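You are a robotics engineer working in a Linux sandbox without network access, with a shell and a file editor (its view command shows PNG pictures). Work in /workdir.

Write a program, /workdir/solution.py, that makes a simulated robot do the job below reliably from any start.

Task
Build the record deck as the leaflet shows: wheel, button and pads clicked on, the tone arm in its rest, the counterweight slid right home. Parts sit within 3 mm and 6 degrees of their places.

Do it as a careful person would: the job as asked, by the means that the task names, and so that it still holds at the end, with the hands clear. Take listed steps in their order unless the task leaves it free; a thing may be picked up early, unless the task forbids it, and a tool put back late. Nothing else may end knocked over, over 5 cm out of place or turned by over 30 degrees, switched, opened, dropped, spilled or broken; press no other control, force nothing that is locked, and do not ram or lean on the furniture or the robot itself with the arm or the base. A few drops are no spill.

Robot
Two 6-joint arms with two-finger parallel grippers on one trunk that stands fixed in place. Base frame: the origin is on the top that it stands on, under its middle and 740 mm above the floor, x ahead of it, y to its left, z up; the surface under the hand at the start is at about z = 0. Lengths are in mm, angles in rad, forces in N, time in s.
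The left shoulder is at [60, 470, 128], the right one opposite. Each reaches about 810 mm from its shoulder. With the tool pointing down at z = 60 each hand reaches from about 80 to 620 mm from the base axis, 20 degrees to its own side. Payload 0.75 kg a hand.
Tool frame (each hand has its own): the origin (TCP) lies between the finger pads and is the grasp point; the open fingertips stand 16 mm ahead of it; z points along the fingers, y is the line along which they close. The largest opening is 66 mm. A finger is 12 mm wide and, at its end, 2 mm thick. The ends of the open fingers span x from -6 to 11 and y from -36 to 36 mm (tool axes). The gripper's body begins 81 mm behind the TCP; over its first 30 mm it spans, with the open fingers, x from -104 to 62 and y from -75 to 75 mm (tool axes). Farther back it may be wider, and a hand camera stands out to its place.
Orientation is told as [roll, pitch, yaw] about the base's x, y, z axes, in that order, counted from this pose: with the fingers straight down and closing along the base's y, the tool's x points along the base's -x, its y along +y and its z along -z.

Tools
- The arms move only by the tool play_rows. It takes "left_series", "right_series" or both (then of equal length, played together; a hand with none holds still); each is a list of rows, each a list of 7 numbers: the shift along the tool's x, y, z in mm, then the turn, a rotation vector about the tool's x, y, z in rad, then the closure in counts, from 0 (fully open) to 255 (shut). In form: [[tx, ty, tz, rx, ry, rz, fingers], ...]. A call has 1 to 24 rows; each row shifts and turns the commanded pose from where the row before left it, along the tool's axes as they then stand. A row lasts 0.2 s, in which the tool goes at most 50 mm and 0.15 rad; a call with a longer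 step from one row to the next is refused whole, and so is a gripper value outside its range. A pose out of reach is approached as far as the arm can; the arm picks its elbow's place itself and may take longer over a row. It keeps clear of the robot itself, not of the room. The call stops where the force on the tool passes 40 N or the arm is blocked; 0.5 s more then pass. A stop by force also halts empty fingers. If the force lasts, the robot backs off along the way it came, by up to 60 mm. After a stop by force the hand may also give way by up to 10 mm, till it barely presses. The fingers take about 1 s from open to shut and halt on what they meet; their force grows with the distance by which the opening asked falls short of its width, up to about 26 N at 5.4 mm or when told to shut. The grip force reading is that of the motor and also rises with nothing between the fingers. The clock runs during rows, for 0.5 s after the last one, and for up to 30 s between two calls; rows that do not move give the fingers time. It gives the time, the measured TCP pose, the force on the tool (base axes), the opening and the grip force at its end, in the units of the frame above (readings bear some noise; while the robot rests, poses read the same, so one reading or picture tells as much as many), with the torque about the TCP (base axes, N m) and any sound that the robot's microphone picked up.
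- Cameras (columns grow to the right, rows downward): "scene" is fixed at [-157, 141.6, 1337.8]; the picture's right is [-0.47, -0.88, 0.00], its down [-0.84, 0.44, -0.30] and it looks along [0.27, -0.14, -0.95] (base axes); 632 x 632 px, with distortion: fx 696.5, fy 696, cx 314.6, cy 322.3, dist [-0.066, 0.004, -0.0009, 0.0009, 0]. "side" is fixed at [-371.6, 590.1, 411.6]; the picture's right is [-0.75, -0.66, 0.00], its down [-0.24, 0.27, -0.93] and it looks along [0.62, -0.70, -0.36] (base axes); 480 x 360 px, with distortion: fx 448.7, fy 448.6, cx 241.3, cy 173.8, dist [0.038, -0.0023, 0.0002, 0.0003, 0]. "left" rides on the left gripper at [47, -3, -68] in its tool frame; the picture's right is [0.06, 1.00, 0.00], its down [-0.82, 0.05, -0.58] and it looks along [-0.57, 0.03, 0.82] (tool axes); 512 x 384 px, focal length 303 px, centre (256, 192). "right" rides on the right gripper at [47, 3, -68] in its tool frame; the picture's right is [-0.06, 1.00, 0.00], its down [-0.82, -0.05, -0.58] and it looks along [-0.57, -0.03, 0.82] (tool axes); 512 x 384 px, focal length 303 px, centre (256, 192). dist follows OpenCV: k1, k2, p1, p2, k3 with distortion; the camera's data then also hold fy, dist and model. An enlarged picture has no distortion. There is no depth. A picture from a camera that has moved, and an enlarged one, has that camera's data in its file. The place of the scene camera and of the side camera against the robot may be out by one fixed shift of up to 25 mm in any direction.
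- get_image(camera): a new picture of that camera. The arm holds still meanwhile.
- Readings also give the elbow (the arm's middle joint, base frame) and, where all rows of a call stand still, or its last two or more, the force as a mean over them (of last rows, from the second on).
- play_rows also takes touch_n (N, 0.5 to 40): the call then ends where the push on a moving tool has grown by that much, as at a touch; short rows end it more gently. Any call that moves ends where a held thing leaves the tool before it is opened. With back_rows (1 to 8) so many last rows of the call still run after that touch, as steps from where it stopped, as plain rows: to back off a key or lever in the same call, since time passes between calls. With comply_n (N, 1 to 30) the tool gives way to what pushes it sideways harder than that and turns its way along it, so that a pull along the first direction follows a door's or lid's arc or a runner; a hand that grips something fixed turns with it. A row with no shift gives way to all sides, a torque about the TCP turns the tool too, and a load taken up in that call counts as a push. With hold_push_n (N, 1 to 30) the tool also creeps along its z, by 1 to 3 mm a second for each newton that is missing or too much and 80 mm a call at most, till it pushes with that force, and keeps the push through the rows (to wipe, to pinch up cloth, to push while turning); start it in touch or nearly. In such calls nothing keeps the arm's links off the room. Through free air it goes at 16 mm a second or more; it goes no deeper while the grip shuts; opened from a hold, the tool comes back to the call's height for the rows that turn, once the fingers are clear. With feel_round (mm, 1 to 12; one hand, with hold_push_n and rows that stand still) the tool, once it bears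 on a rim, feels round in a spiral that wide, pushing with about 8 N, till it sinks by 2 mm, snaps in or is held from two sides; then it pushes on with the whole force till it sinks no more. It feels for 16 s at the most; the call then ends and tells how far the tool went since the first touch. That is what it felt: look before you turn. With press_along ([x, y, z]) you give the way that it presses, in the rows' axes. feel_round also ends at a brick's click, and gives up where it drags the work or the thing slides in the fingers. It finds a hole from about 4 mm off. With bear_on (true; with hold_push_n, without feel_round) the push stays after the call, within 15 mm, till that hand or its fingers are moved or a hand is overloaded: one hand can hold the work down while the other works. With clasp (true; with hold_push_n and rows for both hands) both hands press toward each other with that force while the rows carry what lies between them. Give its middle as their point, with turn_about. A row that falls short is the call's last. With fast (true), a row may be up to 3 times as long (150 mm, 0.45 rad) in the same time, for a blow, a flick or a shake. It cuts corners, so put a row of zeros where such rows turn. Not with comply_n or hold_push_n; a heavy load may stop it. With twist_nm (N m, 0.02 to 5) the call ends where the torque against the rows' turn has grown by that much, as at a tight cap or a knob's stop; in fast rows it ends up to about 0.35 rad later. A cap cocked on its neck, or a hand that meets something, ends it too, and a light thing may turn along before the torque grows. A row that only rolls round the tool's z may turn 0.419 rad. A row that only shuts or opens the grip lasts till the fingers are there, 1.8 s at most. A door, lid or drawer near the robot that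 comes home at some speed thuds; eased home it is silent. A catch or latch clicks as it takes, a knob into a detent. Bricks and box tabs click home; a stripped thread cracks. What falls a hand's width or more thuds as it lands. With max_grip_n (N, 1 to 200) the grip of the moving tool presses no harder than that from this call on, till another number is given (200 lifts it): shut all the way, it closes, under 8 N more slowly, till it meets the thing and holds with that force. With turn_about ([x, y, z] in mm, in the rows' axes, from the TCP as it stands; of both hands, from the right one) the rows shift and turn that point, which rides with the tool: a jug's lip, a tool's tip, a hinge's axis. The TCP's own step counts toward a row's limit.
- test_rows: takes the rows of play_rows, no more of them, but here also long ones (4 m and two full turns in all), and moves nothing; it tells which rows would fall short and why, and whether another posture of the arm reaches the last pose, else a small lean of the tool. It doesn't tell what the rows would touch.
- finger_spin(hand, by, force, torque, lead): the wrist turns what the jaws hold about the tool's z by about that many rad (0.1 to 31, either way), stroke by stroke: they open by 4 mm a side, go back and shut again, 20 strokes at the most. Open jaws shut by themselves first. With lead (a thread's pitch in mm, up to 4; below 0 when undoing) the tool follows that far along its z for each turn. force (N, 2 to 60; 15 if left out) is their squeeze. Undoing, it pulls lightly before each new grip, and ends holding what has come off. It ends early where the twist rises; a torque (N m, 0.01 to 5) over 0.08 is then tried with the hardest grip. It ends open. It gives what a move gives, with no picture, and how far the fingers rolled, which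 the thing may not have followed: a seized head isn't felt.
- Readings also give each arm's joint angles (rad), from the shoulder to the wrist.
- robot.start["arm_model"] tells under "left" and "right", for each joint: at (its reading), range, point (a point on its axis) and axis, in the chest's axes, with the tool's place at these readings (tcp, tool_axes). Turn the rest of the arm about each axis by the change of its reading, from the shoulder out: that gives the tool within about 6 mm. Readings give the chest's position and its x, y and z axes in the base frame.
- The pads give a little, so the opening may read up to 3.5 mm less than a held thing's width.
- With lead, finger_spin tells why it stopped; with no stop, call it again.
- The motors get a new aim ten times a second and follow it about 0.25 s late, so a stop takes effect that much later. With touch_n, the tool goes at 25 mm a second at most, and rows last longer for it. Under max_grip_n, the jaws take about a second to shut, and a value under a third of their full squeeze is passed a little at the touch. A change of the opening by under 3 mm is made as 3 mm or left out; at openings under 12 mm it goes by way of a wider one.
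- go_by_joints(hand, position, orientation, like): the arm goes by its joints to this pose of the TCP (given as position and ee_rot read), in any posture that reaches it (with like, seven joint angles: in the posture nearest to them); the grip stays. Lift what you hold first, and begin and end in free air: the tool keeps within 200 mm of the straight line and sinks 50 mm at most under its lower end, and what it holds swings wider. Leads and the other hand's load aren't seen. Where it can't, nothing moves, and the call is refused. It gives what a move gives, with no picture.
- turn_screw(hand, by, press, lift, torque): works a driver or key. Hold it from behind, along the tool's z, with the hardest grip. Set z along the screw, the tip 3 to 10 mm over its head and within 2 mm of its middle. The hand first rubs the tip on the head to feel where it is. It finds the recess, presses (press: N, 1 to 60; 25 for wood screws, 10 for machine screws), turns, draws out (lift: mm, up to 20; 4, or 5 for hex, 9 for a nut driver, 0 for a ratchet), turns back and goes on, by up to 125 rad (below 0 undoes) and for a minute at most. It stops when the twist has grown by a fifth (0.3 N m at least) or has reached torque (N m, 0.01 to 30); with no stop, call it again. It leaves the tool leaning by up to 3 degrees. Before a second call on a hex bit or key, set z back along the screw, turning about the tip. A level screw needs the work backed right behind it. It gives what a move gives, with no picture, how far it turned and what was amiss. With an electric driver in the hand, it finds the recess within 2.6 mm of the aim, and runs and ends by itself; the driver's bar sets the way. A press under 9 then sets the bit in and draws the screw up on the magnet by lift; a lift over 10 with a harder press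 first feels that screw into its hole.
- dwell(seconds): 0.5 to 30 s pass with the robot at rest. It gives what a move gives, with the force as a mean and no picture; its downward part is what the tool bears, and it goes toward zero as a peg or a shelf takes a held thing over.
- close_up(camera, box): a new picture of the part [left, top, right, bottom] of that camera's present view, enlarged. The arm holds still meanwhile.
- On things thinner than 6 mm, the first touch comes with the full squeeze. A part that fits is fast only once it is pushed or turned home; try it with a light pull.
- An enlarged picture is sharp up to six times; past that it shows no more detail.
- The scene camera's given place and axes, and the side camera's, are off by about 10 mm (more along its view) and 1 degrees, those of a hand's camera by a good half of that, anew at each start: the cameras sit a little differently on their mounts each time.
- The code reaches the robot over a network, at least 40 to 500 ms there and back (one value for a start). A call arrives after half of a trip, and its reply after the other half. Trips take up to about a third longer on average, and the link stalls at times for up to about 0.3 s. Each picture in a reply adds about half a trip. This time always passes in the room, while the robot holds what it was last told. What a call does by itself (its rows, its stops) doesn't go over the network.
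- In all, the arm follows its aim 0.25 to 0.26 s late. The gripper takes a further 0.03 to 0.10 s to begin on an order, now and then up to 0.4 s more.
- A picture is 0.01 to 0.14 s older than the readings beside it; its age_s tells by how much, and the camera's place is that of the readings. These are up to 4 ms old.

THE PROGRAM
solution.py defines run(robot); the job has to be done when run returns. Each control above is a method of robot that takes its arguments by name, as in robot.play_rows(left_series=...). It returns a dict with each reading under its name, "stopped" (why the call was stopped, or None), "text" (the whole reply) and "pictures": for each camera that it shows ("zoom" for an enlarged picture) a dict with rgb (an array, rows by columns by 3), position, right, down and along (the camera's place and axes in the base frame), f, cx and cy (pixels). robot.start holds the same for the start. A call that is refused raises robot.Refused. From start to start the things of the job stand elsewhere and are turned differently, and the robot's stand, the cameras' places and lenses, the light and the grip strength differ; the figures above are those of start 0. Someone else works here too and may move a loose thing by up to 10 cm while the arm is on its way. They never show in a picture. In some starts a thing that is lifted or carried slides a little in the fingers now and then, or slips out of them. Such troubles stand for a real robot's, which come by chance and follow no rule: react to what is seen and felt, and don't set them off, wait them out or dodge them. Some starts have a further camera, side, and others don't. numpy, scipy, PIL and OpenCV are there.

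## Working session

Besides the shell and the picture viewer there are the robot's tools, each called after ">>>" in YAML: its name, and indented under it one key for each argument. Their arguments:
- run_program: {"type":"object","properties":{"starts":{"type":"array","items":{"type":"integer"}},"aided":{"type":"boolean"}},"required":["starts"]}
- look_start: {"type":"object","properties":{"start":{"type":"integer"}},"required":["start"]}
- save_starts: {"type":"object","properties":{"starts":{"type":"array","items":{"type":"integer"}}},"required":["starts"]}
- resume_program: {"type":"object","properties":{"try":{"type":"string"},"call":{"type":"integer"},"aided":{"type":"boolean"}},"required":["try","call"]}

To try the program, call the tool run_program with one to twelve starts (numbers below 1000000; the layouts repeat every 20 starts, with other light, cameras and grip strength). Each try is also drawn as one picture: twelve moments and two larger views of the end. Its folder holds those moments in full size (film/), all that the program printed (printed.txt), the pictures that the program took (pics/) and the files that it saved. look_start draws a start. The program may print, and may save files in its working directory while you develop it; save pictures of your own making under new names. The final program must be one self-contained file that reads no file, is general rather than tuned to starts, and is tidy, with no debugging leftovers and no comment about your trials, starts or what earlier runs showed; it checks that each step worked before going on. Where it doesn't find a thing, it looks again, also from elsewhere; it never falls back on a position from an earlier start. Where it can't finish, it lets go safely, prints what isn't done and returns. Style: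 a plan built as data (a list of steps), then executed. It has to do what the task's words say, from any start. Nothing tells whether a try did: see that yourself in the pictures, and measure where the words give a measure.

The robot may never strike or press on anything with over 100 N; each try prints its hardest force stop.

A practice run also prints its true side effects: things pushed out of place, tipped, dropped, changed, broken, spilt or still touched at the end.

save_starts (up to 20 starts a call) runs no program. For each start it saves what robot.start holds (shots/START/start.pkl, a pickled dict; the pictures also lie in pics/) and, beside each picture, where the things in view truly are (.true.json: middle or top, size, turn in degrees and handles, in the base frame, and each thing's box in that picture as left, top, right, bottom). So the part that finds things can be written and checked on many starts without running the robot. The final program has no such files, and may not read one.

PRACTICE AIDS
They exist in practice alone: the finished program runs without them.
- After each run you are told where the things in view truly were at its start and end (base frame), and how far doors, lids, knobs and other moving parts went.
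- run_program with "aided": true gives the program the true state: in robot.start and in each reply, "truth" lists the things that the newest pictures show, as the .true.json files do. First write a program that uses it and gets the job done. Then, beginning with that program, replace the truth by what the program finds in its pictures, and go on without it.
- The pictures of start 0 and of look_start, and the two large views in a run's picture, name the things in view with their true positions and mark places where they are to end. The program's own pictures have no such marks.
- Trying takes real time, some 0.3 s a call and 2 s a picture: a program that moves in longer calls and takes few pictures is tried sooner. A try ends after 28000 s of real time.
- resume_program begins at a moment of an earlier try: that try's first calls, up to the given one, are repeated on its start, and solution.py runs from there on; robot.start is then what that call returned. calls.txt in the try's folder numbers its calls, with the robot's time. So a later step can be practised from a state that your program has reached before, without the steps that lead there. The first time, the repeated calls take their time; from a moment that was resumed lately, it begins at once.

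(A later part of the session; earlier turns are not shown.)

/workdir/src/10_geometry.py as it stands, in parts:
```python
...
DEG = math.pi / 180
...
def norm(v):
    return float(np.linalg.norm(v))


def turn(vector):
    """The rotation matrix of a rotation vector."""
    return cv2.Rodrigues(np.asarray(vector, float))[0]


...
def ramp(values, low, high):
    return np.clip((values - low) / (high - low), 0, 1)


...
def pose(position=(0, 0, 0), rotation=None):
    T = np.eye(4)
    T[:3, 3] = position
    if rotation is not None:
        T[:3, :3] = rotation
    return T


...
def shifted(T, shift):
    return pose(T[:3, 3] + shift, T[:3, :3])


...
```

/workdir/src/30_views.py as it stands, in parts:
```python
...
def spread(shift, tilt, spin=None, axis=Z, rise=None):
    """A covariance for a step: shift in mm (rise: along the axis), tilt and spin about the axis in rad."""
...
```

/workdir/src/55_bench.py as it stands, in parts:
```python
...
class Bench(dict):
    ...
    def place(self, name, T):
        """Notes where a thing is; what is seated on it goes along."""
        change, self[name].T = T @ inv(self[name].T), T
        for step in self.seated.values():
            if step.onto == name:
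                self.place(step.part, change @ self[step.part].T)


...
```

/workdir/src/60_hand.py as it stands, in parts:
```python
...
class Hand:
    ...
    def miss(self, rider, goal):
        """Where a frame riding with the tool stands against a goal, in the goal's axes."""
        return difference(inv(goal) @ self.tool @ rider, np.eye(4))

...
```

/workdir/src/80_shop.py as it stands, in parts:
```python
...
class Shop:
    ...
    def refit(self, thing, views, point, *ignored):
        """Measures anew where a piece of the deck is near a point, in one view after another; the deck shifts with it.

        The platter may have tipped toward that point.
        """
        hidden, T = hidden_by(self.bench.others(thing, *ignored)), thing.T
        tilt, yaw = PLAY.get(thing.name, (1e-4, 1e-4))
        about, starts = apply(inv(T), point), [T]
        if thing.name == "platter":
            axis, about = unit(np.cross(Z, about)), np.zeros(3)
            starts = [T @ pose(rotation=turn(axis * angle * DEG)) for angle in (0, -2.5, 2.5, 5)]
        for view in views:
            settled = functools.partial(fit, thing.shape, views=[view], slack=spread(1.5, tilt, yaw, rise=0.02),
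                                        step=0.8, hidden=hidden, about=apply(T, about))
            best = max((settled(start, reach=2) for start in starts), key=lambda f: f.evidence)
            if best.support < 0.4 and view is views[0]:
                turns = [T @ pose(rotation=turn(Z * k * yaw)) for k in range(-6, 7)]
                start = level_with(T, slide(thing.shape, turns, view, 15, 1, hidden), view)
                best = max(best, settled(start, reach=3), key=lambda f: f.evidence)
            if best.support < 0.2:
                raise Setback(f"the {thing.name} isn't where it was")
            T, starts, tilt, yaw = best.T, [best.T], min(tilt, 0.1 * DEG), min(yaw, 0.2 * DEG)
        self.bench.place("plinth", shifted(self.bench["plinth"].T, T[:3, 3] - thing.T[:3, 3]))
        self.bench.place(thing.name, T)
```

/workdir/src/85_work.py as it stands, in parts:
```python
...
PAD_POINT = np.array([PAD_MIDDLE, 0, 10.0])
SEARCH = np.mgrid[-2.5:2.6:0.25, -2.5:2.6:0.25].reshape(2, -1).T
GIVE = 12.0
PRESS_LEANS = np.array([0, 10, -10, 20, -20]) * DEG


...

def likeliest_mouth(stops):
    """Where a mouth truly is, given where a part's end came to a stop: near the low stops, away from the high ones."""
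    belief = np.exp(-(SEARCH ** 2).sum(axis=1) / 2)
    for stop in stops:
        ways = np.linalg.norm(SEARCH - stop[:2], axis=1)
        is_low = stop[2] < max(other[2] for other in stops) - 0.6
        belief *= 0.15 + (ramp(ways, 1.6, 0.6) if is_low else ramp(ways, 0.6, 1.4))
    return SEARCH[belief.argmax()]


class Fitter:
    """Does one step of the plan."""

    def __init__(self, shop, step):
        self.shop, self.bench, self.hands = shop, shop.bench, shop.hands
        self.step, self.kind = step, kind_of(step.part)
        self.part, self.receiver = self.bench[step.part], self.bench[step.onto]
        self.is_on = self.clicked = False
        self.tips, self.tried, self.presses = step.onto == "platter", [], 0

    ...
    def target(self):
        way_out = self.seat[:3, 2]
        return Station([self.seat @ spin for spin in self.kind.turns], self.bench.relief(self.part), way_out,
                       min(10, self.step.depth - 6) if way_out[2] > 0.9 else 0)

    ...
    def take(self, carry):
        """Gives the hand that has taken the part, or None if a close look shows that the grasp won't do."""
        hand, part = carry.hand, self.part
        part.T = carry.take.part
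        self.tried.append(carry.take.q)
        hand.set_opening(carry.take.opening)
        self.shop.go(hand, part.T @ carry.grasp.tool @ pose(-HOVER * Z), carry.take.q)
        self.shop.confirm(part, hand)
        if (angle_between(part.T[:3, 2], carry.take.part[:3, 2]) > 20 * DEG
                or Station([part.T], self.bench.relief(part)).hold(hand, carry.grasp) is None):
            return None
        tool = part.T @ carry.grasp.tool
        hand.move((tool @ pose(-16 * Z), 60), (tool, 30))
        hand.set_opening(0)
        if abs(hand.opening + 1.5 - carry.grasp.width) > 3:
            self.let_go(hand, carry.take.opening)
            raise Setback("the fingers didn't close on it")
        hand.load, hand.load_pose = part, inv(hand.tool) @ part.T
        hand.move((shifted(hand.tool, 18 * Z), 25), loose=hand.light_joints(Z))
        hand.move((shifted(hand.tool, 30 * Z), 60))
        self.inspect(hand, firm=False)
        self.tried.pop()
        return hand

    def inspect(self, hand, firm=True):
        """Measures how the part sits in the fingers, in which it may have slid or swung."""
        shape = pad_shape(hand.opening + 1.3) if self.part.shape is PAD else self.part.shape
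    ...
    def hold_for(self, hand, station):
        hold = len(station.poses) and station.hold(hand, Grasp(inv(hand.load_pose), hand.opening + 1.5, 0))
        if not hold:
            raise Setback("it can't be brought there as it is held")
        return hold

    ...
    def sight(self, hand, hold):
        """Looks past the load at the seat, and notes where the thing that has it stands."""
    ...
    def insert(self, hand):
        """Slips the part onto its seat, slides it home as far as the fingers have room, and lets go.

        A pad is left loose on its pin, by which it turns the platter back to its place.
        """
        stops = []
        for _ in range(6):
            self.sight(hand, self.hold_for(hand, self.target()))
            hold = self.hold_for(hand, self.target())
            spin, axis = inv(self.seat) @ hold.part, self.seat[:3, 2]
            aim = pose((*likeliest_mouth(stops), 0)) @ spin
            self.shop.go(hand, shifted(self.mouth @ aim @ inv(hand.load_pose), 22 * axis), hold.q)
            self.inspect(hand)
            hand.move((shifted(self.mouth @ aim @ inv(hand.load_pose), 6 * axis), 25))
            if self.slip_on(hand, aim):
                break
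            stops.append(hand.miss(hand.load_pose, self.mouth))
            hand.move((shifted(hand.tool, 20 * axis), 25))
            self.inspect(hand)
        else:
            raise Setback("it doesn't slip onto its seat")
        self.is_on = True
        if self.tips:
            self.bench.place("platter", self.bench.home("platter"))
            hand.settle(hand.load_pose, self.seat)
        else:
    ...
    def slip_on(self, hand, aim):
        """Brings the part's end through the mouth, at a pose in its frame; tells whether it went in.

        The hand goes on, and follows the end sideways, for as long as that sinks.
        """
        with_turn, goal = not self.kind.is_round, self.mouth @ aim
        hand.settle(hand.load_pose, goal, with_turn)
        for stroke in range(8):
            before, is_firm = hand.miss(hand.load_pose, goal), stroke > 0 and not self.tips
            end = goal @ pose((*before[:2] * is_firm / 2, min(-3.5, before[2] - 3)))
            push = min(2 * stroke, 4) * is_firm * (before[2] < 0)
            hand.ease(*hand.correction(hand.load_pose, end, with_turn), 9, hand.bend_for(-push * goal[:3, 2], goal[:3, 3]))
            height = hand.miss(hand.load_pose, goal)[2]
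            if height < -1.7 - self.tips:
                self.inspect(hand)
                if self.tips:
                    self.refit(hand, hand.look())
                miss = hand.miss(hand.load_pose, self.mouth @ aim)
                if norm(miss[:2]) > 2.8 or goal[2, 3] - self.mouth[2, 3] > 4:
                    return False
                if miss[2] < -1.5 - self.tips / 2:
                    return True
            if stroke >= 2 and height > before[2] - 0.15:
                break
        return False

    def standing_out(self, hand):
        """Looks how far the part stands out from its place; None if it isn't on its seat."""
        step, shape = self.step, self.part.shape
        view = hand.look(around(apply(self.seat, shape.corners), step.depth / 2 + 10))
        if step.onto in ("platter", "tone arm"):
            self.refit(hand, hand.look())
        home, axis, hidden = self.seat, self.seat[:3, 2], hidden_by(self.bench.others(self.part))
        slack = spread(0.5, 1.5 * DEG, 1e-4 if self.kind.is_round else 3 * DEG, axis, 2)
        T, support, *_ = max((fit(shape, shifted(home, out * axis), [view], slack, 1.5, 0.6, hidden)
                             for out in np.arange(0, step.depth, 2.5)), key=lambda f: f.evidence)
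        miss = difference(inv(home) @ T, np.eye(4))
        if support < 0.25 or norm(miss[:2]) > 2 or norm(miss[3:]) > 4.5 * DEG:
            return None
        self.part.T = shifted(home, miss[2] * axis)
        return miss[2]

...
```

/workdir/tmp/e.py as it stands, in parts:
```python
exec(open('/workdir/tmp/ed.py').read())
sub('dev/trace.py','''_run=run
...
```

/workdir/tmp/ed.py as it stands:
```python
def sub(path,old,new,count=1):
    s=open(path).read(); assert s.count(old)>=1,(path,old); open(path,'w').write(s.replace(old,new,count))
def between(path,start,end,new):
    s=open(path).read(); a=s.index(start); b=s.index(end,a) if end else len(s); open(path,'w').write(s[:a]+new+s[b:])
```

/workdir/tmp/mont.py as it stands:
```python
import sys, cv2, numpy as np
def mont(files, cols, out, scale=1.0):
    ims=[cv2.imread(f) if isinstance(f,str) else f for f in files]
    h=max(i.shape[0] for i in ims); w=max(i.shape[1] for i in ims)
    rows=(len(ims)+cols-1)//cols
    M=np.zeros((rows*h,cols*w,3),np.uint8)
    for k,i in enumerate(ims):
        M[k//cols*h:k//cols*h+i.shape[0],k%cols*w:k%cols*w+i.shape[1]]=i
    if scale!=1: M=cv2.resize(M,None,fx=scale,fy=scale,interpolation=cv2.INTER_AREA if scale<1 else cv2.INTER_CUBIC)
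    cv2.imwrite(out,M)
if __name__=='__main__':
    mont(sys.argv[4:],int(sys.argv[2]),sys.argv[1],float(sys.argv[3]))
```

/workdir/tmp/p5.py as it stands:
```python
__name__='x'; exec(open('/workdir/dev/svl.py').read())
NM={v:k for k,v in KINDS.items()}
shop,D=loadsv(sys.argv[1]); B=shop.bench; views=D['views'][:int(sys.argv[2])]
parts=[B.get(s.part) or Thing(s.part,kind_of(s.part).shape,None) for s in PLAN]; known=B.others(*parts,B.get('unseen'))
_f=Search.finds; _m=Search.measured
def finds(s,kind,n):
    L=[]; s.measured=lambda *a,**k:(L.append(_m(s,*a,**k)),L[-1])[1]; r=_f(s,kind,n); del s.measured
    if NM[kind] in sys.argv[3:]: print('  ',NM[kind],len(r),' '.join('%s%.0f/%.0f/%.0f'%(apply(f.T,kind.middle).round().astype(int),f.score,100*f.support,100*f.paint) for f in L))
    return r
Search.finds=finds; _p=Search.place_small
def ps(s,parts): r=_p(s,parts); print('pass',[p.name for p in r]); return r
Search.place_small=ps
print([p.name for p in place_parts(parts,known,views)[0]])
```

>>> run_program:
  starts: [105,112,102,106,107,109,110]

```text
start 105: the program ran to its end; ended at 1467 s after 899 calls; force stops 0; side effects: none; picture: runs/041_start105/film.png
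truly, at the start (base frame, mm): brass bearing middle [227.0, -166.0, 24.0], turned 53.0 degrees; platter spindle middle [458.0, -81.0, 10.0], turned -179.0 degrees; spoked platter middle [384.0, 316.0, 31.0], turned -91.0 degrees; arm pillar middle [313.0, -372.0, 44.0], turned -136.0 degrees; arm rest middle [443.0, -192.0, 44.0], turned -91.0 degrees; silver tone arm middle [351.0, -330.0, 30.0], turned -91.0 degrees; counterweight middle [505.0, -269.0, 6.0], turned 100.0 degrees; drive wheel middle [211.0, -265.0, 20.0], turned 60.0 degrees; cream start button middle [377.0, -216.0, 17.0], turned -134.0 degrees; red record pad middle [255.0, 411.0, 14.0], turned -76.0 degrees; red record pad middle [210.0, 288.0, 14.0], turned -5.0 degrees; red record pad middle [201.0, 187.0, 6.0], turned 2.0 degrees; record deck plinth middle [320.0, 20.0, 26.0], turned -90.0 degrees; parts board middle [347.0, -264.0, 17.0], turned -91.0 degrees; leaflet middle [608.0, 28.0, 133.0], turned -89.0 degrees; parts board middle [344.0, 317.0, 14.0], turned -91.0 degrees
truly, at the end (base frame, mm): brass bearing middle [320.0, 55.0, 32.0], turned 86.0 degrees; platter spindle middle [320.0, 55.0, 52.0], turned -101.0 degrees; spoked platter middle [320.0, 55.0, 66.0], turned -91.0 degrees; arm pillar middle [365.0, -75.0, 52.0], turned -93.0 degrees; arm rest middle [285.0, -75.0, 52.0], turned -90.0 degrees; silver tone arm middle [311.0, -76.0, 84.0], turned -89.0 degrees; counterweight middle [382.0, -75.0, 84.0], turned 91.0 degrees; drive wheel middle [391.0, 126.0, 56.0], turned -27.0 degrees; cream start button middle [241.0, -36.0, 50.0], turned -135.0 degrees; red record pad middle [376.0, 55.0, 75.0], turned 139.0 degrees; red record pad middle [292.0, 7.0, 75.0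], turned -102.0 degrees; red record pad middle [293.0, 104.0, 75.0], turned -129.0 degrees; parts board middle [343.0, 317.0, 14.0], turned -91.0 degrees; parts board middle [346.0, -264.0, 17.0], turned -91.0 degrees
spindle: it doesn't slip onto its seat
wheel: it isn't where it was
The deck is built.

start 112: the program ran to its end; ended at 1317 s after 689 calls; force stops 0; side effects: none; picture: runs/041_start112/film.png
truly, at the start (base frame, mm): brass bearing middle [193.0, -188.0, 14.0], turned 173.0 degrees; platter spindle middle [334.0, -315.0, 45.0], turned 116.0 degrees; spoked platter middle [332.0, 256.0, 31.0], turned -84.0 degrees; arm pillar middle [304.0, -224.0, 44.0], turned -9.0 degrees; arm rest middle [399.0, -229.0, 44.0], turned -89.0 degrees; silver tone arm middle [313.0, -371.0, 30.0], turned -89.0 degrees; counterweight middle [405.0, -266.0, 19.0], turned -21.0 degrees; drive wheel middle [180.0, -356.0, 19.0], turned -9.0 degrees; cream start button middle [278.0, -273.0, 17.0], turned -171.0 degrees; red record pad middle [152.0, 333.0, 14.0], turned 146.0 degrees; red record pad middle [209.0, 265.0, 14.0], turned -67.0 degrees; red record pad middle [193.0, 146.0, 14.0], turned -106.0 degrees; record deck plinth middle [270.0, -30.0, 26.0], turned -90.0 degrees; parts board middle [305.0, -306.0, 17.0], turned -89.0 degrees; parts board middle [292.0, 252.0, 14.0], turned -84.0 degrees; leaflet middle [560.0, -30.0, 133.0], turned -90.0 degrees
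truly, at the end (base frame, mm): brass bearing middle [270.0, 5.0, 32.0], turned 4.0 degrees; platter spindle middle [270.0, 5.0, 53.0], turned 169.0 degrees; spoked platter middle [270.0, 6.0, 66.0], turned -90.0 degrees; arm pillar middle [315.0, -125.0, 52.0], turned -10.0 degrees; arm rest middle [235.0, -125.0, 52.0], turned -91.0 degrees; silver tone arm middle [262.0, -126.0, 84.0], turned -90.0 degrees; counterweight middle [333.0, -125.0, 84.0], turned 90.0 degrees; drive wheel middle [341.0, 76.0, 56.0], turned -95.0 degrees; cream start button middle [191.0, -86.0, 50.0], turned -9.0 degrees; red record pad middle [242.0, -43.0, 75.0], turned -159.0 degrees; red record pad middle [242.0, 54.0, 75.0], turned 24.0 degrees; red record pad middle [326.0, 5.0, 75.0], turned -98.0 degrees; parts board middle [305.0, -306.0, 17.0], turned -89.0 degrees; parts board middle [292.0, 252.0, 14.0], turned -84.0 degrees
wheel: stopped in row 6 (right hand): the held thing left the tool; the commanded pose is now the measured one
pad 2: stopped (left hand): the held thing left the tool; the commanded pose is now the measured one
The deck is built.

start 102: the program ran to its end; ended at 1415 s after 706 calls; force stops 0; side effects: none; picture: runs/041_start102/film.png
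truly, at the start (base frame, mm): brass bearing middle [200.0, -160.0, 16.0], turned 125.0 degrees; platter spindle middle [291.0, -144.0, 37.0], turned -46.0 degrees; spoked platter middle [374.0, 287.0, 31.0], turned -91.0 degrees; arm pillar middle [474.0, -246.0, 44.0], turned -102.0 degrees; arm rest middle [445.0, -185.0, 44.0], turned -90.0 degrees; silver tone arm middle [356.0, -325.0, 30.0], turned -90.0 degrees; counterweight middle [409.0, -290.0, 19.0], turned 155.0 degrees; drive wheel middle [237.0, -214.0, 20.0], turned -32.0 degrees; cream start button middle [385.0, -237.0, 17.0], turned 107.0 degrees; red record pad middle [236.0, 385.0, 14.0], turned 117.0 degrees; red record pad middle [204.0, 303.0, 14.0], turned 114.0 degrees; red record pad middle [208.0, 229.0, 14.0], turned -114.0 degrees; record deck plinth middle [320.0, 20.0, 26.0], turned -90.0 degrees; parts board middle [350.0, -260.0, 17.0], turned -90.0 degrees; leaflet middle [610.0, 20.0, 133.0], turned -90.0 degrees; parts board middle [334.0, 288.0, 14.0], turned -91.0 degrees
truly, at the end (base frame, mm): brass bearing middle [320.0, 55.0, 32.0], turned 98.0 degrees; platter spindle middle [320.0, 55.0, 53.0], turned -61.0 degrees; spoked platter middle [320.0, 56.0, 66.0], turned -91.0 degrees; arm pillar middle [365.0, -75.0, 52.0], turned -35.0 degrees; arm rest middle [285.0, -75.0, 52.0], turned -86.0 degrees; silver tone arm middle [311.0, -75.0, 84.0], turned -90.0 degrees; counterweight middle [382.0, -74.0, 84.0], turned -90.0 degrees; drive wheel middle [391.0, 126.0, 56.0], turned 54.0 degrees; cream start button middle [241.0, -36.0, 50.0], turned 144.0 degrees; red record pad middle [376.0, 55.0, 75.0], turned -24.0 degrees; red record pad middle [293.0, 105.0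, 75.0], turned 124.0 degrees; red record pad middle [291.0, 8.0, 75.0], turned 17.0 degrees; parts board middle [334.0, 288.0, 14.0], turned -91.0 degrees; parts board middle [350.0, -260.0, 17.0], turned -90.0 degrees
The deck is built.

start 106: the program ran to its end; ended at 1129 s after 635 calls; force stops 0; side effects: none; picture: runs/041_start106/film.png
truly, at the start (base frame, mm): brass bearing middle [222.0, -188.0, 24.0], turned -113.0 degrees; platter spindle middle [452.0, -374.0, 37.0], turned 174.0 degrees; spoked platter middle [382.0, 318.0, 31.0], turned -86.0 degrees; arm pillar middle [452.0, -230.0, 44.0], turned -30.0 degrees; arm rest middle [445.0, -185.0, 44.0], turned -90.0 degrees; silver tone arm middle [356.0, -325.0, 30.0], turned -90.0 degrees; counterweight middle [431.0, -291.0, 19.0], turned 21.0 degrees; drive wheel middle [156.0, -276.0, 12.0], turned -157.0 degrees; cream start button middle [324.0, -205.0, 17.0], turned 148.0 degrees; red record pad middle [229.0, 387.0, 14.0], turned -21.0 degrees; red record pad middle [140.0, 296.0, 6.0], turned 151.0 degrees; red record pad middle [201.0, 225.0, 11.0], turned -111.0 degrees; record deck plinth middle [320.0, 20.0, 26.0], turned -90.0 degrees; parts board middle [350.0, -260.0, 17.0], turned -90.0 degrees; parts board middle [342.0, 316.0, 14.0], turned -86.0 degrees; leaflet middle [613.0, 9.0, 133.0], turned -89.0 degrees
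truly, at the end (base frame, mm): brass bearing middle [320.0, 55.0, 32.0], turned -149.0 degrees; platter spindle middle [320.0, 55.0, 52.0], turned -136.0 degrees; spoked platter middle [320.0, 55.0, 66.0], turned -91.0 degrees; arm pillar middle [365.0, -75.0, 52.0], turned 1.0 degrees; arm rest middle [285.0, -75.0, 52.0], turned -90.0 degrees; silver tone arm middle [311.0, -76.0, 84.0], turned -89.0 degrees; counterweight middle [382.0, -74.0, 84.0], turned 90.0 degrees; drive wheel middle [391.0, 126.0, 56.0], turned -76.0 degrees; cream start button middle [241.0, -36.0, 50.0], turned 112.0 degrees; red record pad middle [292.0, 104.0, 75.0], turned -72.0 degrees; red record pad middle [291.0, 7.0, 75.0], turned -101.0 degrees; red record pad middle [376.0, 55.0, 75.0], turned -19.0 degrees; parts board middle [342.0, 316.0, 14.0], turned -86.0 degrees; parts board middle [350.0, -259.0, 17.0], turned -90.0 degrees
The deck is built.

start 107: the program ran to its end; ended at 1420 s after 691 calls; force stops 0; side effects: none; picture: runs/041_start107/film.png
truly, at the start (base frame, mm): brass bearing middle [210.0, -190.0, 24.0], turned 162.0 degrees; platter spindle middle [350.0, -172.0, 45.0], turned -159.0 degrees; spoked platter middle [389.0, 291.0, 31.0], turned -90.0 degrees; arm pillar middle [367.0, -237.0, 44.0], turned -165.0 degrees; arm rest middle [437.0, -193.0, 44.0], turned -89.0 degrees; silver tone arm middle [350.0, -334.0, 30.0], turned -89.0 degrees; counterweight middle [459.0, -285.0, 19.0], turned -172.0 degrees; drive wheel middle [187.0, -232.0, 12.0], turned 76.0 degrees; cream start button middle [331.0, -292.0, 17.0], turned 70.0 degrees; red record pad middle [233.0, 375.0, 14.0], turned -148.0 degrees;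 red record pad middle [90.0, 287.0, 6.0], turned -62.0 degrees; red record pad middle [212.0, 233.0, 14.0], turned -114.0 degrees; record deck plinth middle [320.0, 20.0, 26.0], turned -90.0 degrees; parts board middle [343.0, -270.0, 17.0], turned -89.0 degrees; parts board middle [349.0, 292.0, 14.0], turned -90.0 degrees; leaflet middle [610.0, 32.0, 133.0], turned -90.0 degrees
truly, at the end (base frame, mm): brass bearing middle [320.0, 55.0, 32.0], turned 133.0 degrees; platter spindle middle [320.0, 56.0, 52.0], turned -151.0 degrees; spoked platter middle [320.0, 56.0, 66.0], turned -90.0 degrees; arm pillar middle [365.0, -75.0, 52.0], turned -150.0 degrees; arm rest middle [285.0, -75.0, 52.0], turned -91.0 degrees; silver tone arm middle [311.0, -76.0, 84.0], turned -90.0 degrees; counterweight middle [381.0, -75.0, 84.0], turned -91.0 degrees; drive wheel middle [391.0, 126.0, 56.0], turned 34.0 degrees; cream start button middle [241.0, -36.0, 50.0], turned 66.0 degrees; red record pad middle [376.0, 56.0, 75.0], turned 55.0 degrees; red record pad middle [292.0, 104.0, 75.0], turned -49.0 degrees; red record pad middle [292.0, 7.0, 75.0], turned -76.0 degrees; parts board middle [348.0, 292.0, 14.0], turned -90.0 degrees; parts board middle [343.0, -270.0, 17.0], turned -89.0 degrees
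The deck is built.

start 109: the program ran to its end; ended at 1064 s after 631 calls; force stops 0; side effects: none; picture: runs/041_start109/film.png
truly, at the start (base frame, mm): brass bearing middle [211.0, -224.0, 24.0], turned -15.0 degrees; platter spindle middle [499.0, -347.0, 37.0], turned -111.0 degrees; spoked platter middle [378.0, 263.0, 31.0], turned -89.0 degrees; arm pillar middle [433.0, -427.0, 36.0], turned -22.0 degrees; arm rest middle [437.0, -221.0, 44.0], turned -89.0 degrees; silver tone arm middle [351.0, -363.0, 30.0], turned -89.0 degrees; counterweight middle [427.0, -267.0, 20.0], turned -113.0 degrees; drive wheel middle [217.0, -265.0, 20.0], turned -81.0 degrees; cream start button middle [360.0, -278.0, 17.0], turned -77.0 degrees; red record pad middle [205.0, 341.0, 14.0], turned 78.0 degrees; red record pad middle [167.0, 185.0, 6.0], turned -101.0 degrees; red record pad middle [229.0, 141.0, 10.0], turned 164.0 degrees; record deck plinth middle [320.0, -30.0, 26.0], turned -90.0 degrees; parts board middle [344.0, -298.0, 17.0], turned -89.0 degrees; parts board middle [338.0, 262.0, 14.0], turned -89.0 degrees; leaflet middle [609.0, -17.0, 133.0], turned -89.0 degrees
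truly, at the end (base frame, mm): brass bearing middle [320.0, 5.0, 32.0], turned -29.0 degrees; platter spindle middle [320.0, 5.0, 52.0], turned -62.0 degrees; spoked platter middle [320.0, 6.0, 66.0], turned -89.0 degrees; arm pillar middle [365.0, -125.0, 52.0], turned 28.0 degrees; arm rest middle [285.0, -125.0, 52.0], turned -89.0 degrees; silver tone arm middle [311.0, -125.0, 84.0], turned -90.0 degrees; counterweight middle [382.0, -124.0, 84.0], turned -91.0 degrees; drive wheel middle [391.0, 76.0, 56.0], turned -120.0 degrees; cream start button middle [241.0, -86.0, 50.0], turned -51.0 degrees; red record pad middle [291.0, 54.0, 75.0], turned -2.0 degrees; red record pad middle [292.0, -43.0, 75.0], turned 36.0 degrees; red record pad middle [376.0, 6.0, 75.0], turned -157.0 degrees; parts board middle [344.0, -297.0, 17.0], turned -89.0 degrees; parts board middle [338.0, 262.0, 14.0], turned -89.0 degrees
The deck is built.

start 110: the program ran to its end; ended at 1064 s after 615 calls; force stops 0; side effects: none; picture: runs/041_start110/film.png
truly, at the start (base frame, mm): brass bearing middle [246.0, -191.0, 24.0], turned -92.0 degrees; platter spindle middle [440.0, -140.0, 37.0], turned -84.0 degrees; spoked platter middle [389.0, 293.0, 31.0], turned -86.0 degrees; arm pillar middle [388.0, -184.0, 44.0], turned 179.0 degrees; arm rest middle [441.0, -197.0, 44.0], turned -92.0 degrees; silver tone arm middle [348.0, -334.0, 30.0], turned -92.0 degrees; counterweight middle [422.0, -232.0, 19.0], turned 20.0 degrees; drive wheel middle [158.0, -212.0, 12.0], turned -41.0 degrees; cream start button middle [336.0, -293.0, 17.0], turned 23.0 degrees; red record pad middle [259.0, 387.0, 14.0], turned -172.0 degrees; red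 record pad middle [242.0, 315.0, 14.0], turned -107.0 degrees; red record pad middle [250.0, 190.0, 14.0], turned -135.0 degrees; record deck plinth middle [320.0, 20.0, 26.0], turned -90.0 degrees; parts board middle [343.0, -269.0, 17.0], turned -92.0 degrees; leaflet middle [610.0, 20.0, 133.0], turned -90.0 degrees; parts board middle [349.0, 290.0, 14.0], turned -86.0 degrees
truly, at the end (base frame, mm): brass bearing middle [320.0, 55.0, 32.0], turned -56.0 degrees; platter spindle middle [320.0, 56.0, 52.0], turned -48.0 degrees; spoked platter middle [320.0, 56.0, 66.0], turned -90.0 degrees; arm pillar middle [365.0, -75.0, 52.0], turned -168.0 degrees; arm rest middle [285.0, -75.0, 52.0], turned -90.0 degrees; silver tone arm middle [311.0, -75.0, 84.0], turned -90.0 degrees; counterweight middle [381.0, -74.0, 84.0], turned -91.0 degrees; drive wheel middle [391.0, 127.0, 56.0], turned -149.0 degrees; cream start button middle [241.0, -36.0, 50.0], turned -25.0 degrees; red record pad middle [376.0, 55.0, 75.0], turned 35.0 degrees; red record pad middle [292.0, 104.0, 75.0], turned -126.0 degrees; red record pad middle [292.0, 7.0, 75.0], turned -169.0 degrees; parts board middle [349.0, 290.0, 14.0], turned -86.0 degrees; parts board middle [344.0, -269.0, 17.0], turned -92.0 degrees
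The deck is built.
```

```bash
cd /workdir; for r in runs/041_*; do cp $r/survey.pkl tmp/sv${r##*start}.pkl; echo -n "${r#runs/}: "; awk '/^== .* fit_part/{printf " %s:",substr($2,1,3)} /^slip_on/{printf "%s",substr($3,1,1)}' $r/log.txt; echo "  $(grep -c place_parts $r/log.txt) pp; $(tail -1 $r/log.txt | cut -c1-80)"; done; grep -n "== rest fit" -A16 runs/041_start102/log.txt | cut -c1-260; grep -n "== rest rev" -A4 runs/041_start102/log.txt | cut -c1-200
```

```text
041_start102:  bea:T spi:T whe:T but:T pla:T pad:FFFT pad:T pad:T res:T pil:T ton:T wei:T  2 pp; calls 706 real 1870.5950877666473 cpu 224.781523524 MB 399
041_start105:  bea:T spi:FFFFFFFFFT whe:T but:T pla:T pad:T pad:T pad:T res:T pil:T ton:T wei:T  4 pp; calls 895 real 2077.765612602234 cpu 327.071449034 MB 423
041_start106:  bea:T spi:T whe:T but:T pla:T pad:T pad:T pad:T res:T pil:T ton:T wei:T  3 pp; calls 635 real 1674.4790279865265 cpu 245.384879426 MB 423
041_start107:  bea:T spi:T whe:T but:T pla:T pad:T pad:T pad:T res:T pil:T ton:T wei:T  3 pp; calls 691 real 1985.8681013584137 cpu 295.552575131 MB 441
041_start109:  bea:T spi:T whe:T but:T pla:T pad:T pad:T pad:T res:T pil:T ton:T wei:T  3 pp; calls 630 real 1599.72505068779 cpu 239.481847119 MB 424
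041_start110:  bea:T spi:T whe:T but:T pla:T pad:T pad:T pad:T res:T pil:T ton:T wei:T  2 pp; calls 614 real 1535.8159675598145 cpu 200.653644236 MB 390
041_start112:  bea:T spi:T whe:FT but:T pla:T pad:T pad:T pad:T res:T pil:T ton:T wei:T  4 pp; calls 689 real 1829.062031030655 cpu 241.649556802 MB 411
186:== rest fit_part clock 1070.1 cpu 185
187- confirm #530 s0.61 d(0.2 0.5 -0.8 -0.2 0.1 0.9) v83  
188- inspect #535 s0.71 h8 d(-0.3 0.8 0.4 0.6 0.1 0.8) v84 open 15.8 
189-take #535  right cost 3.4 lean 0 w17 op35 short0 tool(3.0 0.0 64.5) 
190-refit #540 s0.77 d(0.7 -1.3 -0.0 0.0 -0.0 -0.0) v85 rot(0.0 -0.0 -0.4) 
191-inspect #542 s0.74 h9 d(0.0 -0.0 0.1 -0.0 -0.0 -0.1) v86 open 15.8 
192- settle #547  (-0.6 -0.0 6.8) (0.1 0.7 6.5) (-0.4 -0.0 6.9) (-0.3 -0.0 7.3) 
193- inspect #550 s0.70 h9 d(0.4 0.2 -0.0 0.2 -0.4 -0.0) v87 open 15.8 
194-slip_on #550  True (0.2 0.9 -1.1) (-0.1 0.5 -7.0)2 F(0.7 1.2 -0.3) 
195-drive #554  (0.2 1.3 11.9) (-0.2 1.4 7.2) (-0.3 1.3 2.6) (-0.2 1.3 -0.4) F(-0.2 -1.0 -2.6) 
196-let go at (-1.4 -0.9 -0.3) rot(-2.3 1.3 0.1) F(-0.2 -1.0 -2.6)
197-standing_out #557 s0.52 d(-0.1 0.6 -0.3 -0.2 0.1 -1.3) v88 -0.3 
198-== pillar fit_part clock 1135.5 cpu 193
199- confirm #560 s0.71 d(0.1 0.3 -0.1 -0.1 0.2 -0.0) v89  
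200- inspect #565 s0.77 h8 d(-0.7 0.5 0.2 0.7 0.4 -0.0) v90 open 16.5 
201-take #565  right cost 3.1 lean 0 w18 op36 short0 tool(3.0 0.0 53.8) 
202-refit #570 s0.65 d(-0.7 1.0 -0.0 0.0 0.0 0.3) v91 rot(0.0 -0.0 -0.1) 
270:== rest review clock 1389.3 cpu 222
271-face #694   
272-standing_out #695 s0.50 d(0.3 -0.6 -2.7 -0.6 0.4 4.8) v120 None 
273-face #697   
274-standing_out #698 s0.51 d(0.5 -0.7 -2.4 -0.6 0.3 3.7) v121 -2.4 
```

```bash
cd /workdir; awk '/== spindle fit/,/== button fit/' runs/041_start105/log.txt | grep -v "^refit\|settle" | cut -c1-230 | head -70
```

```text
== spindle fit_part clock 284.5 cpu 149
 confirm #186 s0.51 d(-0.8 -0.8 0.4 -0.4 -0.0 -0.2) v8  
 inspect #191 s0.64 h8 d(-0.2 0.7 -0.7 0.2 0.1 -0.4) v9 open 6.0 
take #191  right cost 6.1 lean 105 w7 op25 short0 tool(-9.3 0.0 61.6) 
 let go at (-174.2 -286.3 -6.9) rot(-110.4 30.3 109.8) F(0.4 -1.9 -0.8)
 confirm #198 s0.44 d(0.1 -1.7 0.8 -0.3 -0.4 -0.9) v10  
set_down #198   
 confirm #203 s0.49 d(-1.1 1.2 -1.5 0.7 1.2 0.5) v11  
 inspect #208 s0.65 h8 d(0.0 -0.2 -0.0 -0.4 -0.6 -0.2) v12 open 6.0 
take #208  right cost 7.6 lean 50 w7 op25 short0 tool(-4.8 0.0 69.0) 
inspect #218 s0.69 h9 d(0.0 0.1 0.0 0.2 -0.0 0.0) v14 open 6.0 
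slip_on #223  False (-0.3 0.1 -1.0) (0.5 -1.0 -1.2)2 (0.9 -1.3 -1.1)4 F(2.2 1.3 5.3) 
inspect #225 s0.68 h9 d(0.0 -0.3 0.1 -0.2 0.0 0.0) v15 open 6.0 
inspect #234 s0.69 h9 d(0.1 0.0 -0.0 0.0 -0.1 -0.0) v17 open 6.0 
slip_on #244  False (0.1 0.1 -1.1) (0.2 0.2 -1.1)2 (0.5 0.1 -1.2)4 F(0.9 1.9 5.1) 
inspect #246 s0.69 h9 d(-0.0 -0.1 0.0 -0.1 0.0 0.0) v18 open 6.0 
inspect #255 s0.69 h9 d(0.1 0.0 -0.0 -0.0 -0.1 0.0) v20 open 6.0 
slip_on #263  False (0.2 -0.3 -1.2) (1.0 -1.7 -0.8)2 (1.4 -1.8 -0.9)4 F(-2.7 -1.2 3.8) 
inspect #265 s0.69 h9 d(0.1 -0.0 0.0 -0.0 -0.1 -0.0) v21 open 6.0 
inspect #274 s0.68 h9 d(-0.0 -0.1 0.0 -0.0 0.0 -0.0) v23 open 6.0 
slip_on #284  False (0.5 0.5 -1.0) (0.7 -0.5 -1.0)2 (1.3 -0.9 -1.0)4 F(-1.7 -1.0 3.2) 
inspect #286 s0.68 h9 d(-0.1 -0.2 0.0 -0.2 0.1 0.0) v24 open 6.0 
inspect #295 s0.68 h9 d(0.1 0.0 -0.0 0.0 -0.1 0.0) v26 open 6.0 
slip_on #301  False (0.9 -1.4 -0.9) (1.2 -1.9 -1.0)2 (1.4 -1.9 -1.1)4 F(0.1 0.4 3.1) 
inspect #303 s0.69 h9 d(0.1 -0.0 0.0 -0.0 -0.1 0.0) v27 open 6.0 
inspect #312 s0.69 h9 d(0.0 -0.1 0.0 -0.1 -0.0 -0.0) v29 open 6.0 
slip_on #318  False (0.6 -0.7 -1.1) (0.9 -0.6 -1.1)2 (0.7 -0.4 -1.2)4 F(-5.1 -4.4 1.9) 
inspect #320 s0.69 h9 d(-0.0 -0.1 0.0 -0.1 0.0 0.0) v30 open 6.0 
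PRINT spindle: it doesn't slip onto its seat
back_off #324   
inspect #325 s0.67 h9 d(0.0 0.0 0.0 0.0 -0.0 0.0) v31 open 6.0 
inspect #333 s0.68 h9 d(0.0 0.0 -0.0 -0.0 -0.0 0.0) v33 open 6.0 
 inspect #344 s0.65 h9 d(-0.1 0.3 0.1 0.5 -0.2 -0.0) v34 open 6.0 
slip_on #344  False (0.9 -1.1 -1.1) (1.5 -1.1 -1.1)2 (3.3 0.6 -9.4)4 F(-0.1 4.2 -0.4) 
inspect #346 s0.68 h9 d(-0.3 0.2 -0.0 0.2 0.3 -0.0) v35 open 6.0 
inspect #355 s0.69 h9 d(-0.3 -0.0 -0.0 -0.0 0.2 0.0) v37 open 6.0 
 inspect #361 s0.68 h8 d(-0.5 1.1 -0.3 1.1 0.5 -0.0) v38 open 6.0 
slip_on #361  False (1.4 -0.5 -0.9) (3.0 -0.1 -2.3) (3.4 0.7 -11.0)4 F(-0.1 2.0 -0.6) 
inspect #363 s0.68 h9 d(-0.4 -0.1 0.0 -0.0 0.4 0.0) v39 open 6.0 
inspect #372 s0.69 h9 d(-0.3 -0.1 -0.0 -0.0 0.3 0.0) v41 open 6.0 
slip_on #378  False (0.4 -0.0 -1.0) (0.6 -0.0 -1.0)2 (0.8 -0.1 -1.1)4 F(0.8 1.3 4.4) 
inspect #380 s0.70 h9 d(-0.0 -0.1 0.0 -0.1 0.0 0.0) v42 open 6.0 
inspect #389 s0.70 h9 d(-0.0 0.0 -0.0 0.0 0.0 0.0) v44 open 6.0 
 inspect #396 s0.69 h9 d(0.1 -0.1 0.0 -0.0 -0.1 0.0) v45 open 6.0 
slip_on #396  True (0.5 0.3 -2.4) F(1.4 2.1 0.7) 
drive #403  (2.5 0.7 28.7) (-0.1 0.7 15.5)6 (0.4 0.1 13.3) (0.3 0.2 12.5)3 (0.5 0.3 10.6)7 (1.1 0.4 5.6)9 (1.8 0.5 -1.5)5 F(-0.6 1.1 -1.7) 
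let go at (-1.1 -2.5 -1.4) rot(-2.3 3.7 120.1) F(-0.6 1.1 -1.7)
standing_out #406 s0.68 d(-0.7 0.0 -0.1 -0.1 -0.2 0.0) v46 -0.1 
== wheel fit_part clock 653.3 cpu 199
 confirm #410 s0.05 d(-3.3 1.2 9.1 0.4 0.0 1.3) v47  !! it isn't where it was
take #410  right cost 9.2 lean 42 w23 op41 short0 tool(8.1 0.0 27.3) !! it isn't where it was
PRINT wheel: it isn't where it was
back_off #414   
 place_parts 2 views; missing [] 2s wheel(280.2 -295.0 19.4) leads
locate #427  (280.2 -295.0 19.4) 
 confirm #431 s0.74 d(-1.0 0.7 -0.1 -0.4 0.4 -0.1) v48  
 inspect #436 s0.39 h8 d(0.5 0.3 1.9 -2.7 2.6 0.1) v49 open 21.5 
take #436  right cost 11.9 lean 50 w23 op35 short0 tool(-6.7 0.0 30.1) 
inspect #445 s0.69 h7 d(2.2 1.4 -0.1 2.0 -3.5 -0.0) v51 open 21.5 
 inspect #449 s0.68 h9 d(-0.0 -0.0 -0.0 -0.1 0.0 -0.0) v52 open 21.5 
slip_on #449  True (-0.1 -0.3 -4.4) F(2.4 3.5 -2.9) 
drive #452  (0.2 0.0 1.9) (0.3 -0.1 0.7) (0.0 0.3 -0.9)3 F(1.2 -1.1 -0.5) 
let go at (-0.0 -0.3 1.2) rot(-1.6 0.2 30.6) F(1.2 -1.1 -0.5)
standing_out #455 s0.70 d(0.2 0.2 1.0 0.1 0.0 -0.0) v53 1.0 
 approach #460  left cost 0.0 q(-45.0 26.5 79.5 -3.8 73.0 -2.2) 
  # 471 play_rows | heard: snap
 drive #471  (-0.9 0.4 16.1) (-0.8 0.9 16.0) (-0.9 0.8 15.9)5 (-0.8 0.9 15.8)10 (-0.6 0.9 14.6)14 F(0.1 0.4 19.5) 
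press #472   
standing_out #473 s0.71 d(1.4 0.3 0.2 0.5 1.2 0.0) v54 0.2 
== button fit_part clock 758.3 cpu 215
```

```bash
cd /workdir; grep "^refit" runs/041_start105/log.txt | sed -n 2,5p | cut -c1-120; cd runs/041_start105; python3 ../../tmp/mont.py ../../tmp/o.png 3 0.8 v013*.jpg v014*.jpg v034*.jpg v045*.jpg v012*.jpg v046*.jpg; ls v013*
```

```text
refit #214 s0.80 d(1.3 -2.0 -0.0 0.0 0.0 -0.0) v13 rot(0.0 0.0 0.3) 
refit #230 s0.79 d(0.0 -0.3 -0.0 0.0 0.0 -0.0) v16 rot(0.0 0.0 0.3) 
refit #251 s0.79 d(0.3 -0.2 -0.0 0.0 -0.0 -0.0) v19 rot(0.0 0.0 0.3) 
refit #270 s0.80 d(0.2 0.2 -0.0 -0.0 0.0 0.0) v22 rot(0.0 -0.0 0.3) 
v013_bearing_refit.jpg
v013_bearing_refit.pkl
```

View /workdir/tmp/o.png

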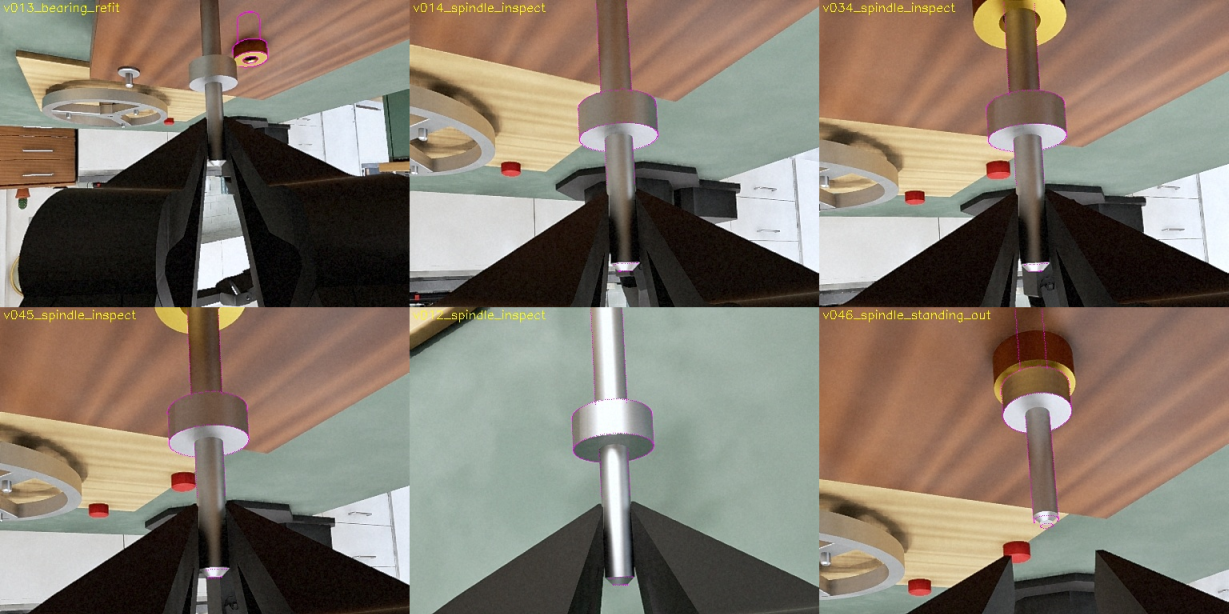

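```bash
cd /workdir; cat > tmp/e1.py <<'E'
exec(open('/workdir/tmp/ed.py').read())
S='src/80_shop.py'
sub(S,'slack=spread(1.5, tilt, yaw, rise=0.02),','slack=spread(1.5, tilt, yaw, rise=0.6),')
sub(S,'''        self.bench.place("plinth", shifted(self.bench["plinth"].T, T[:3, 3] - thing.T[:3, 3]))
        self.bench.place(thing.name, T)''','''        shift = (T[:3, 3] - thing.T[:3, 3]) * (1, 1, 0)
        self.bench.place("plinth", shifted(self.bench["plinth"].T, shift))
        self.bench.place(thing.name, pose(thing.T[:3, 3], T[:3, :3]))''')
S='src/85_work.py'
sub(S,'np.mgrid[-2.5:2.6:0.25, -2.5:2.6:0.25]','np.mgrid[-3.5:3.6:0.25, -3.5:3.6:0.25]')
between(S,'def likeliest_mouth(','class Fitter:','''def likeliest_mouth(stops):
    """Where a mouth truly is, given where a part's end came to a stop: near the low stops, away from the high ones."""
    belief = (1 + (SEARCH ** 2).sum(axis=1) / 2) ** -1.5
    for stop in stops:
        ways = np.linalg.norm(SEARCH - stop[:2], axis=1)
        is_low = stop[2] < np.median([other[2] for other in stops]) - 0.5
        belief *= 0.3 + (ramp(ways, 1.6, 0.6) if is_low else ramp(ways, 0.6, 1.4))
    return SEARCH[belief.argmax()]


''')
sub(S,'''        self.tips, self.tried, self.presses = step.onto == "platter", [], 0''','''        self.tips, self.tried, self.stops, self.presses = step.onto == "platter", [], [], 0''')
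sub(S,'''        self.tried.pop()
        return hand

    def inspect''','''        self.tried.pop()
        self.stops.clear()
        return hand

    def inspect''')
sub(S,'''        stops = []
        for _ in range(6):
            self.sight(hand, self.hold_for(hand, self.target()))
''','''        for count in range(8):
            if count % 4 == 0 or self.step.onto in LOOSE_PIECES:
                self.sight(hand, self.hold_for(hand, self.target()))
''')
sub(S,'likeliest_mouth(stops), 0))','likeliest_mouth(self.stops), 0))')
sub(S,'''            stops.append(hand.miss(hand.load_pose, self.mouth))
''','')
sub(S,'''                if norm(miss[:2]) > 2.8 or goal''','''                if norm(miss[:2]) > (5 if miss[2] < -3.5 else 2.8) or goal''')
sub(S,'''            if stroke >= 2 and height > before[2] - 0.15:
                break
''','''            if height > before[2] - 0.15:
                self.stops += [hand.miss(hand.load_pose, self.mouth)] * (not self.tips)
                if stroke >= 2:
                    break
''')
sub(S,'''        if step.onto in ("platter", "tone arm"):''','''        if step.onto in LOOSE_PIECES:''')
sub(S,'''GIVE = 12.0
''','''GIVE = 12.0
LOOSE_PIECES = ("platter", "tone arm")
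''')
sub(S,'''        if support < 0.25 or norm(miss[:2]) > 2 or norm(miss[3:]) > 4.5 * DEG:
            return None
        self.part.T = shifted(home, miss[2] * axis)
''','''        if support < 0.25 or norm(miss[:2]) > 2 or norm(miss[3:5]) > 4.5 * DEG:
            return None
        self.part.T = home @ pose(miss[2] * Z, turn(miss[5] * Z))
''')
E
python3 tmp/e1.py; python3 tmp/p5.py tmp/sv68.pkl 12 rest | cut -c1-330; awk '/== pad 1 fit/,/== pad 2 fit/' runs/041_start102/log.txt | grep "slip_on\|refit" | cut -c1-200; grep -h "standing_out" runs/04[1]_*/log.txt runs/039_*/log.txt | awk '{print $NF}' | grep -c None; for p in platter rest "tone arm"; do echo $p; for r in runs/041_*; do grep -A4 "== $p rev" $r/log.txt | grep -m1 standing_out | cut -c18-70; done; done
```

```text
   rest 2 [ 507 -314   25]21/30/75 [ 518 -314   29]8/27/65 [ 513 -317   40]-6/23/59 [ 524 -309   10]23/30/79 [ 523 -313   32]-13/21/51 [ 300 -208   70]-31/14/31 [ 418 -221   42]-6/23/51 [ 21 -28  53]3/86/44 [ 14 -52  34]0/0/11 [ 409 -226   46]33/31/73 [ -1 -63  26]-3/2/9 [167  12   9]78/50/67 [167  10   9]77/50/67 [ 407 -227   4
pass ['pad 1', 'pad 2', 'button', 'pillar', 'weight', 'wheel', 'rest', 'pad 3', 'bearing', 'spindle']
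[]
refit #310 s0.68 d(-0.0 -0.4 0.0 0.1 -0.2 0.2) v38 rot(0.1 -0.2 -0.3) 
 refit #319 s0.65 d(0.0 -0.0 0.0 -0.5 4.8 0.9) v41 rot(-0.4 4.5 0.5) 
slip_on #319  False (0.6 0.8 1.9) (0.4 -0.6 -0.3) F(0.7 0.8 -0.3) 
refit #325 s0.69 d(-0.5 -0.0 0.0 0.2 -4.4 0.9) v43 rot(-0.1 0.1 1.4) 
 refit #336 s0.67 d(0.1 0.0 0.0 -0.5 4.2 -0.3) v46 rot(-0.6 4.3 1.1) 
slip_on #336  False (0.8 -0.3 1.6) (-0.1 -0.8 -0.5) F(4.9 -4.4 1.6) 
refit #342 s0.71 d(0.1 0.1 -0.0 0.5 -4.3 0.7) v48 rot(0.0 -0.1 1.8) 
 refit #353 s0.72 d(0.1 -0.3 0.0 -0.5 2.7 0.5) v51 rot(-0.4 2.6 2.4) 
 refit #356 s0.63 d(0.1 -0.0 0.0 0.0 2.2 0.2) v53 rot(-0.4 4.8 2.5) 
slip_on #356  False (0.8 -1.1 1.6) (-0.1 -1.0 0.4) F(3.5 -3.4 1.8) 
refit #361 s0.70 d(-0.6 0.1 -0.0 0.4 -5.0 0.5) v55 rot(0.1 -0.2 3.0) 
 refit #370 s0.73 d(-0.3 -0.4 -0.0 -0.1 0.1 0.3) v58 rot(-0.0 -0.2 3.4) 
slip_on #370  True (-0.2 0.2 -2.6) (-0.2 -0.2 -5.7) F(-1.8 1.2 -1.2) 
 refit #376 s0.70 d(0.6 0.1 0.0 0.0 0.0 0.2) v59 rot(0.0 0.0 -0.2) 
 refit #407 s0.67 d(0.6 -0.1 0.0 -0.3 -0.6 1.2) v61 rot(-0.2 -0.6 1.0) 
2
platter
 s0.74 d(0.1 1.1 0.3 -0.2 -0.1 -1.6) v112 0.3 
 s0.79 d(0.2 1.4 0.6 -0.0 0.1 -0.6) v130 0.6 
 s0.61 d(0.1 -0.7 0.3 -0.2 -0.3 -0.7) v93 0.3 
 s0.72 d(0.3 1.5 0.2 -0.2 -0.3 0.3) v95 0.2 
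 s0.72 d(-0.2 1.0 0.0 -0.2 -0.1 0.6) v90 0.0 
 s0.73 d(0.5 0.3 0.1 -0.2 -0.0 -0.4) v93 0.1 
 s0.67 d(-0.8 1.3 0.5 -0.1 -0.1 -0.3) v101 0.5 
rest
 s0.50 d(0.3 -0.6 -2.7 -0.6 0.4 4.8) v120 None 
 s0.50 d(-0.0 -0.5 -3.1 -0.8 0.4 -0.0) v137 -3.1 
 s0.51 d(0.2 -0.6 -2.7 -0.4 0.3 -0.2) v100 -2.7 
 s0.50 d(0.6 -0.4 -2.9 -0.8 0.4 -0.5) v102 -2.9 
 s0.52 d(-0.0 0.0 -3.4 -0.9 0.5 1.0) v97 -3.4 
 s0.55 d(0.4 -0.5 -2.6 -0.8 0.6 1.1) v100 -2.6 
 s0.46 d(-0.1 -0.3 -3.1 -0.8 0.5 -0.7) v108 -3.1 
tone arm
 s0.56 d(0.1 -0.4 -0.1 0.2 -0.2 -0.0) v122 -0.1 
 s0.67 d(-0.9 -0.5 -0.9 0.3 0.2 0.5) v138 -0.9 
 s0.35 d(-0.5 -0.7 -1.2 -0.8 0.4 -0.1) v101 -1.2 
 s0.60 d(-0.5 -0.9 -0.4 0.6 -0.2 0.4) v103 -0.4 
 s0.71 d(-0.2 -0.1 -0.4 0.1 -0.0 0.3) v98 -0.4 
 s0.52 d(-0.3 0.2 -2.3 -0.6 -0.5 1.1) v101 -2.3 
 s0.64 d(0.4 -0.8 -0.7 0.5 0.2 0.4) v109 -0.7 
```

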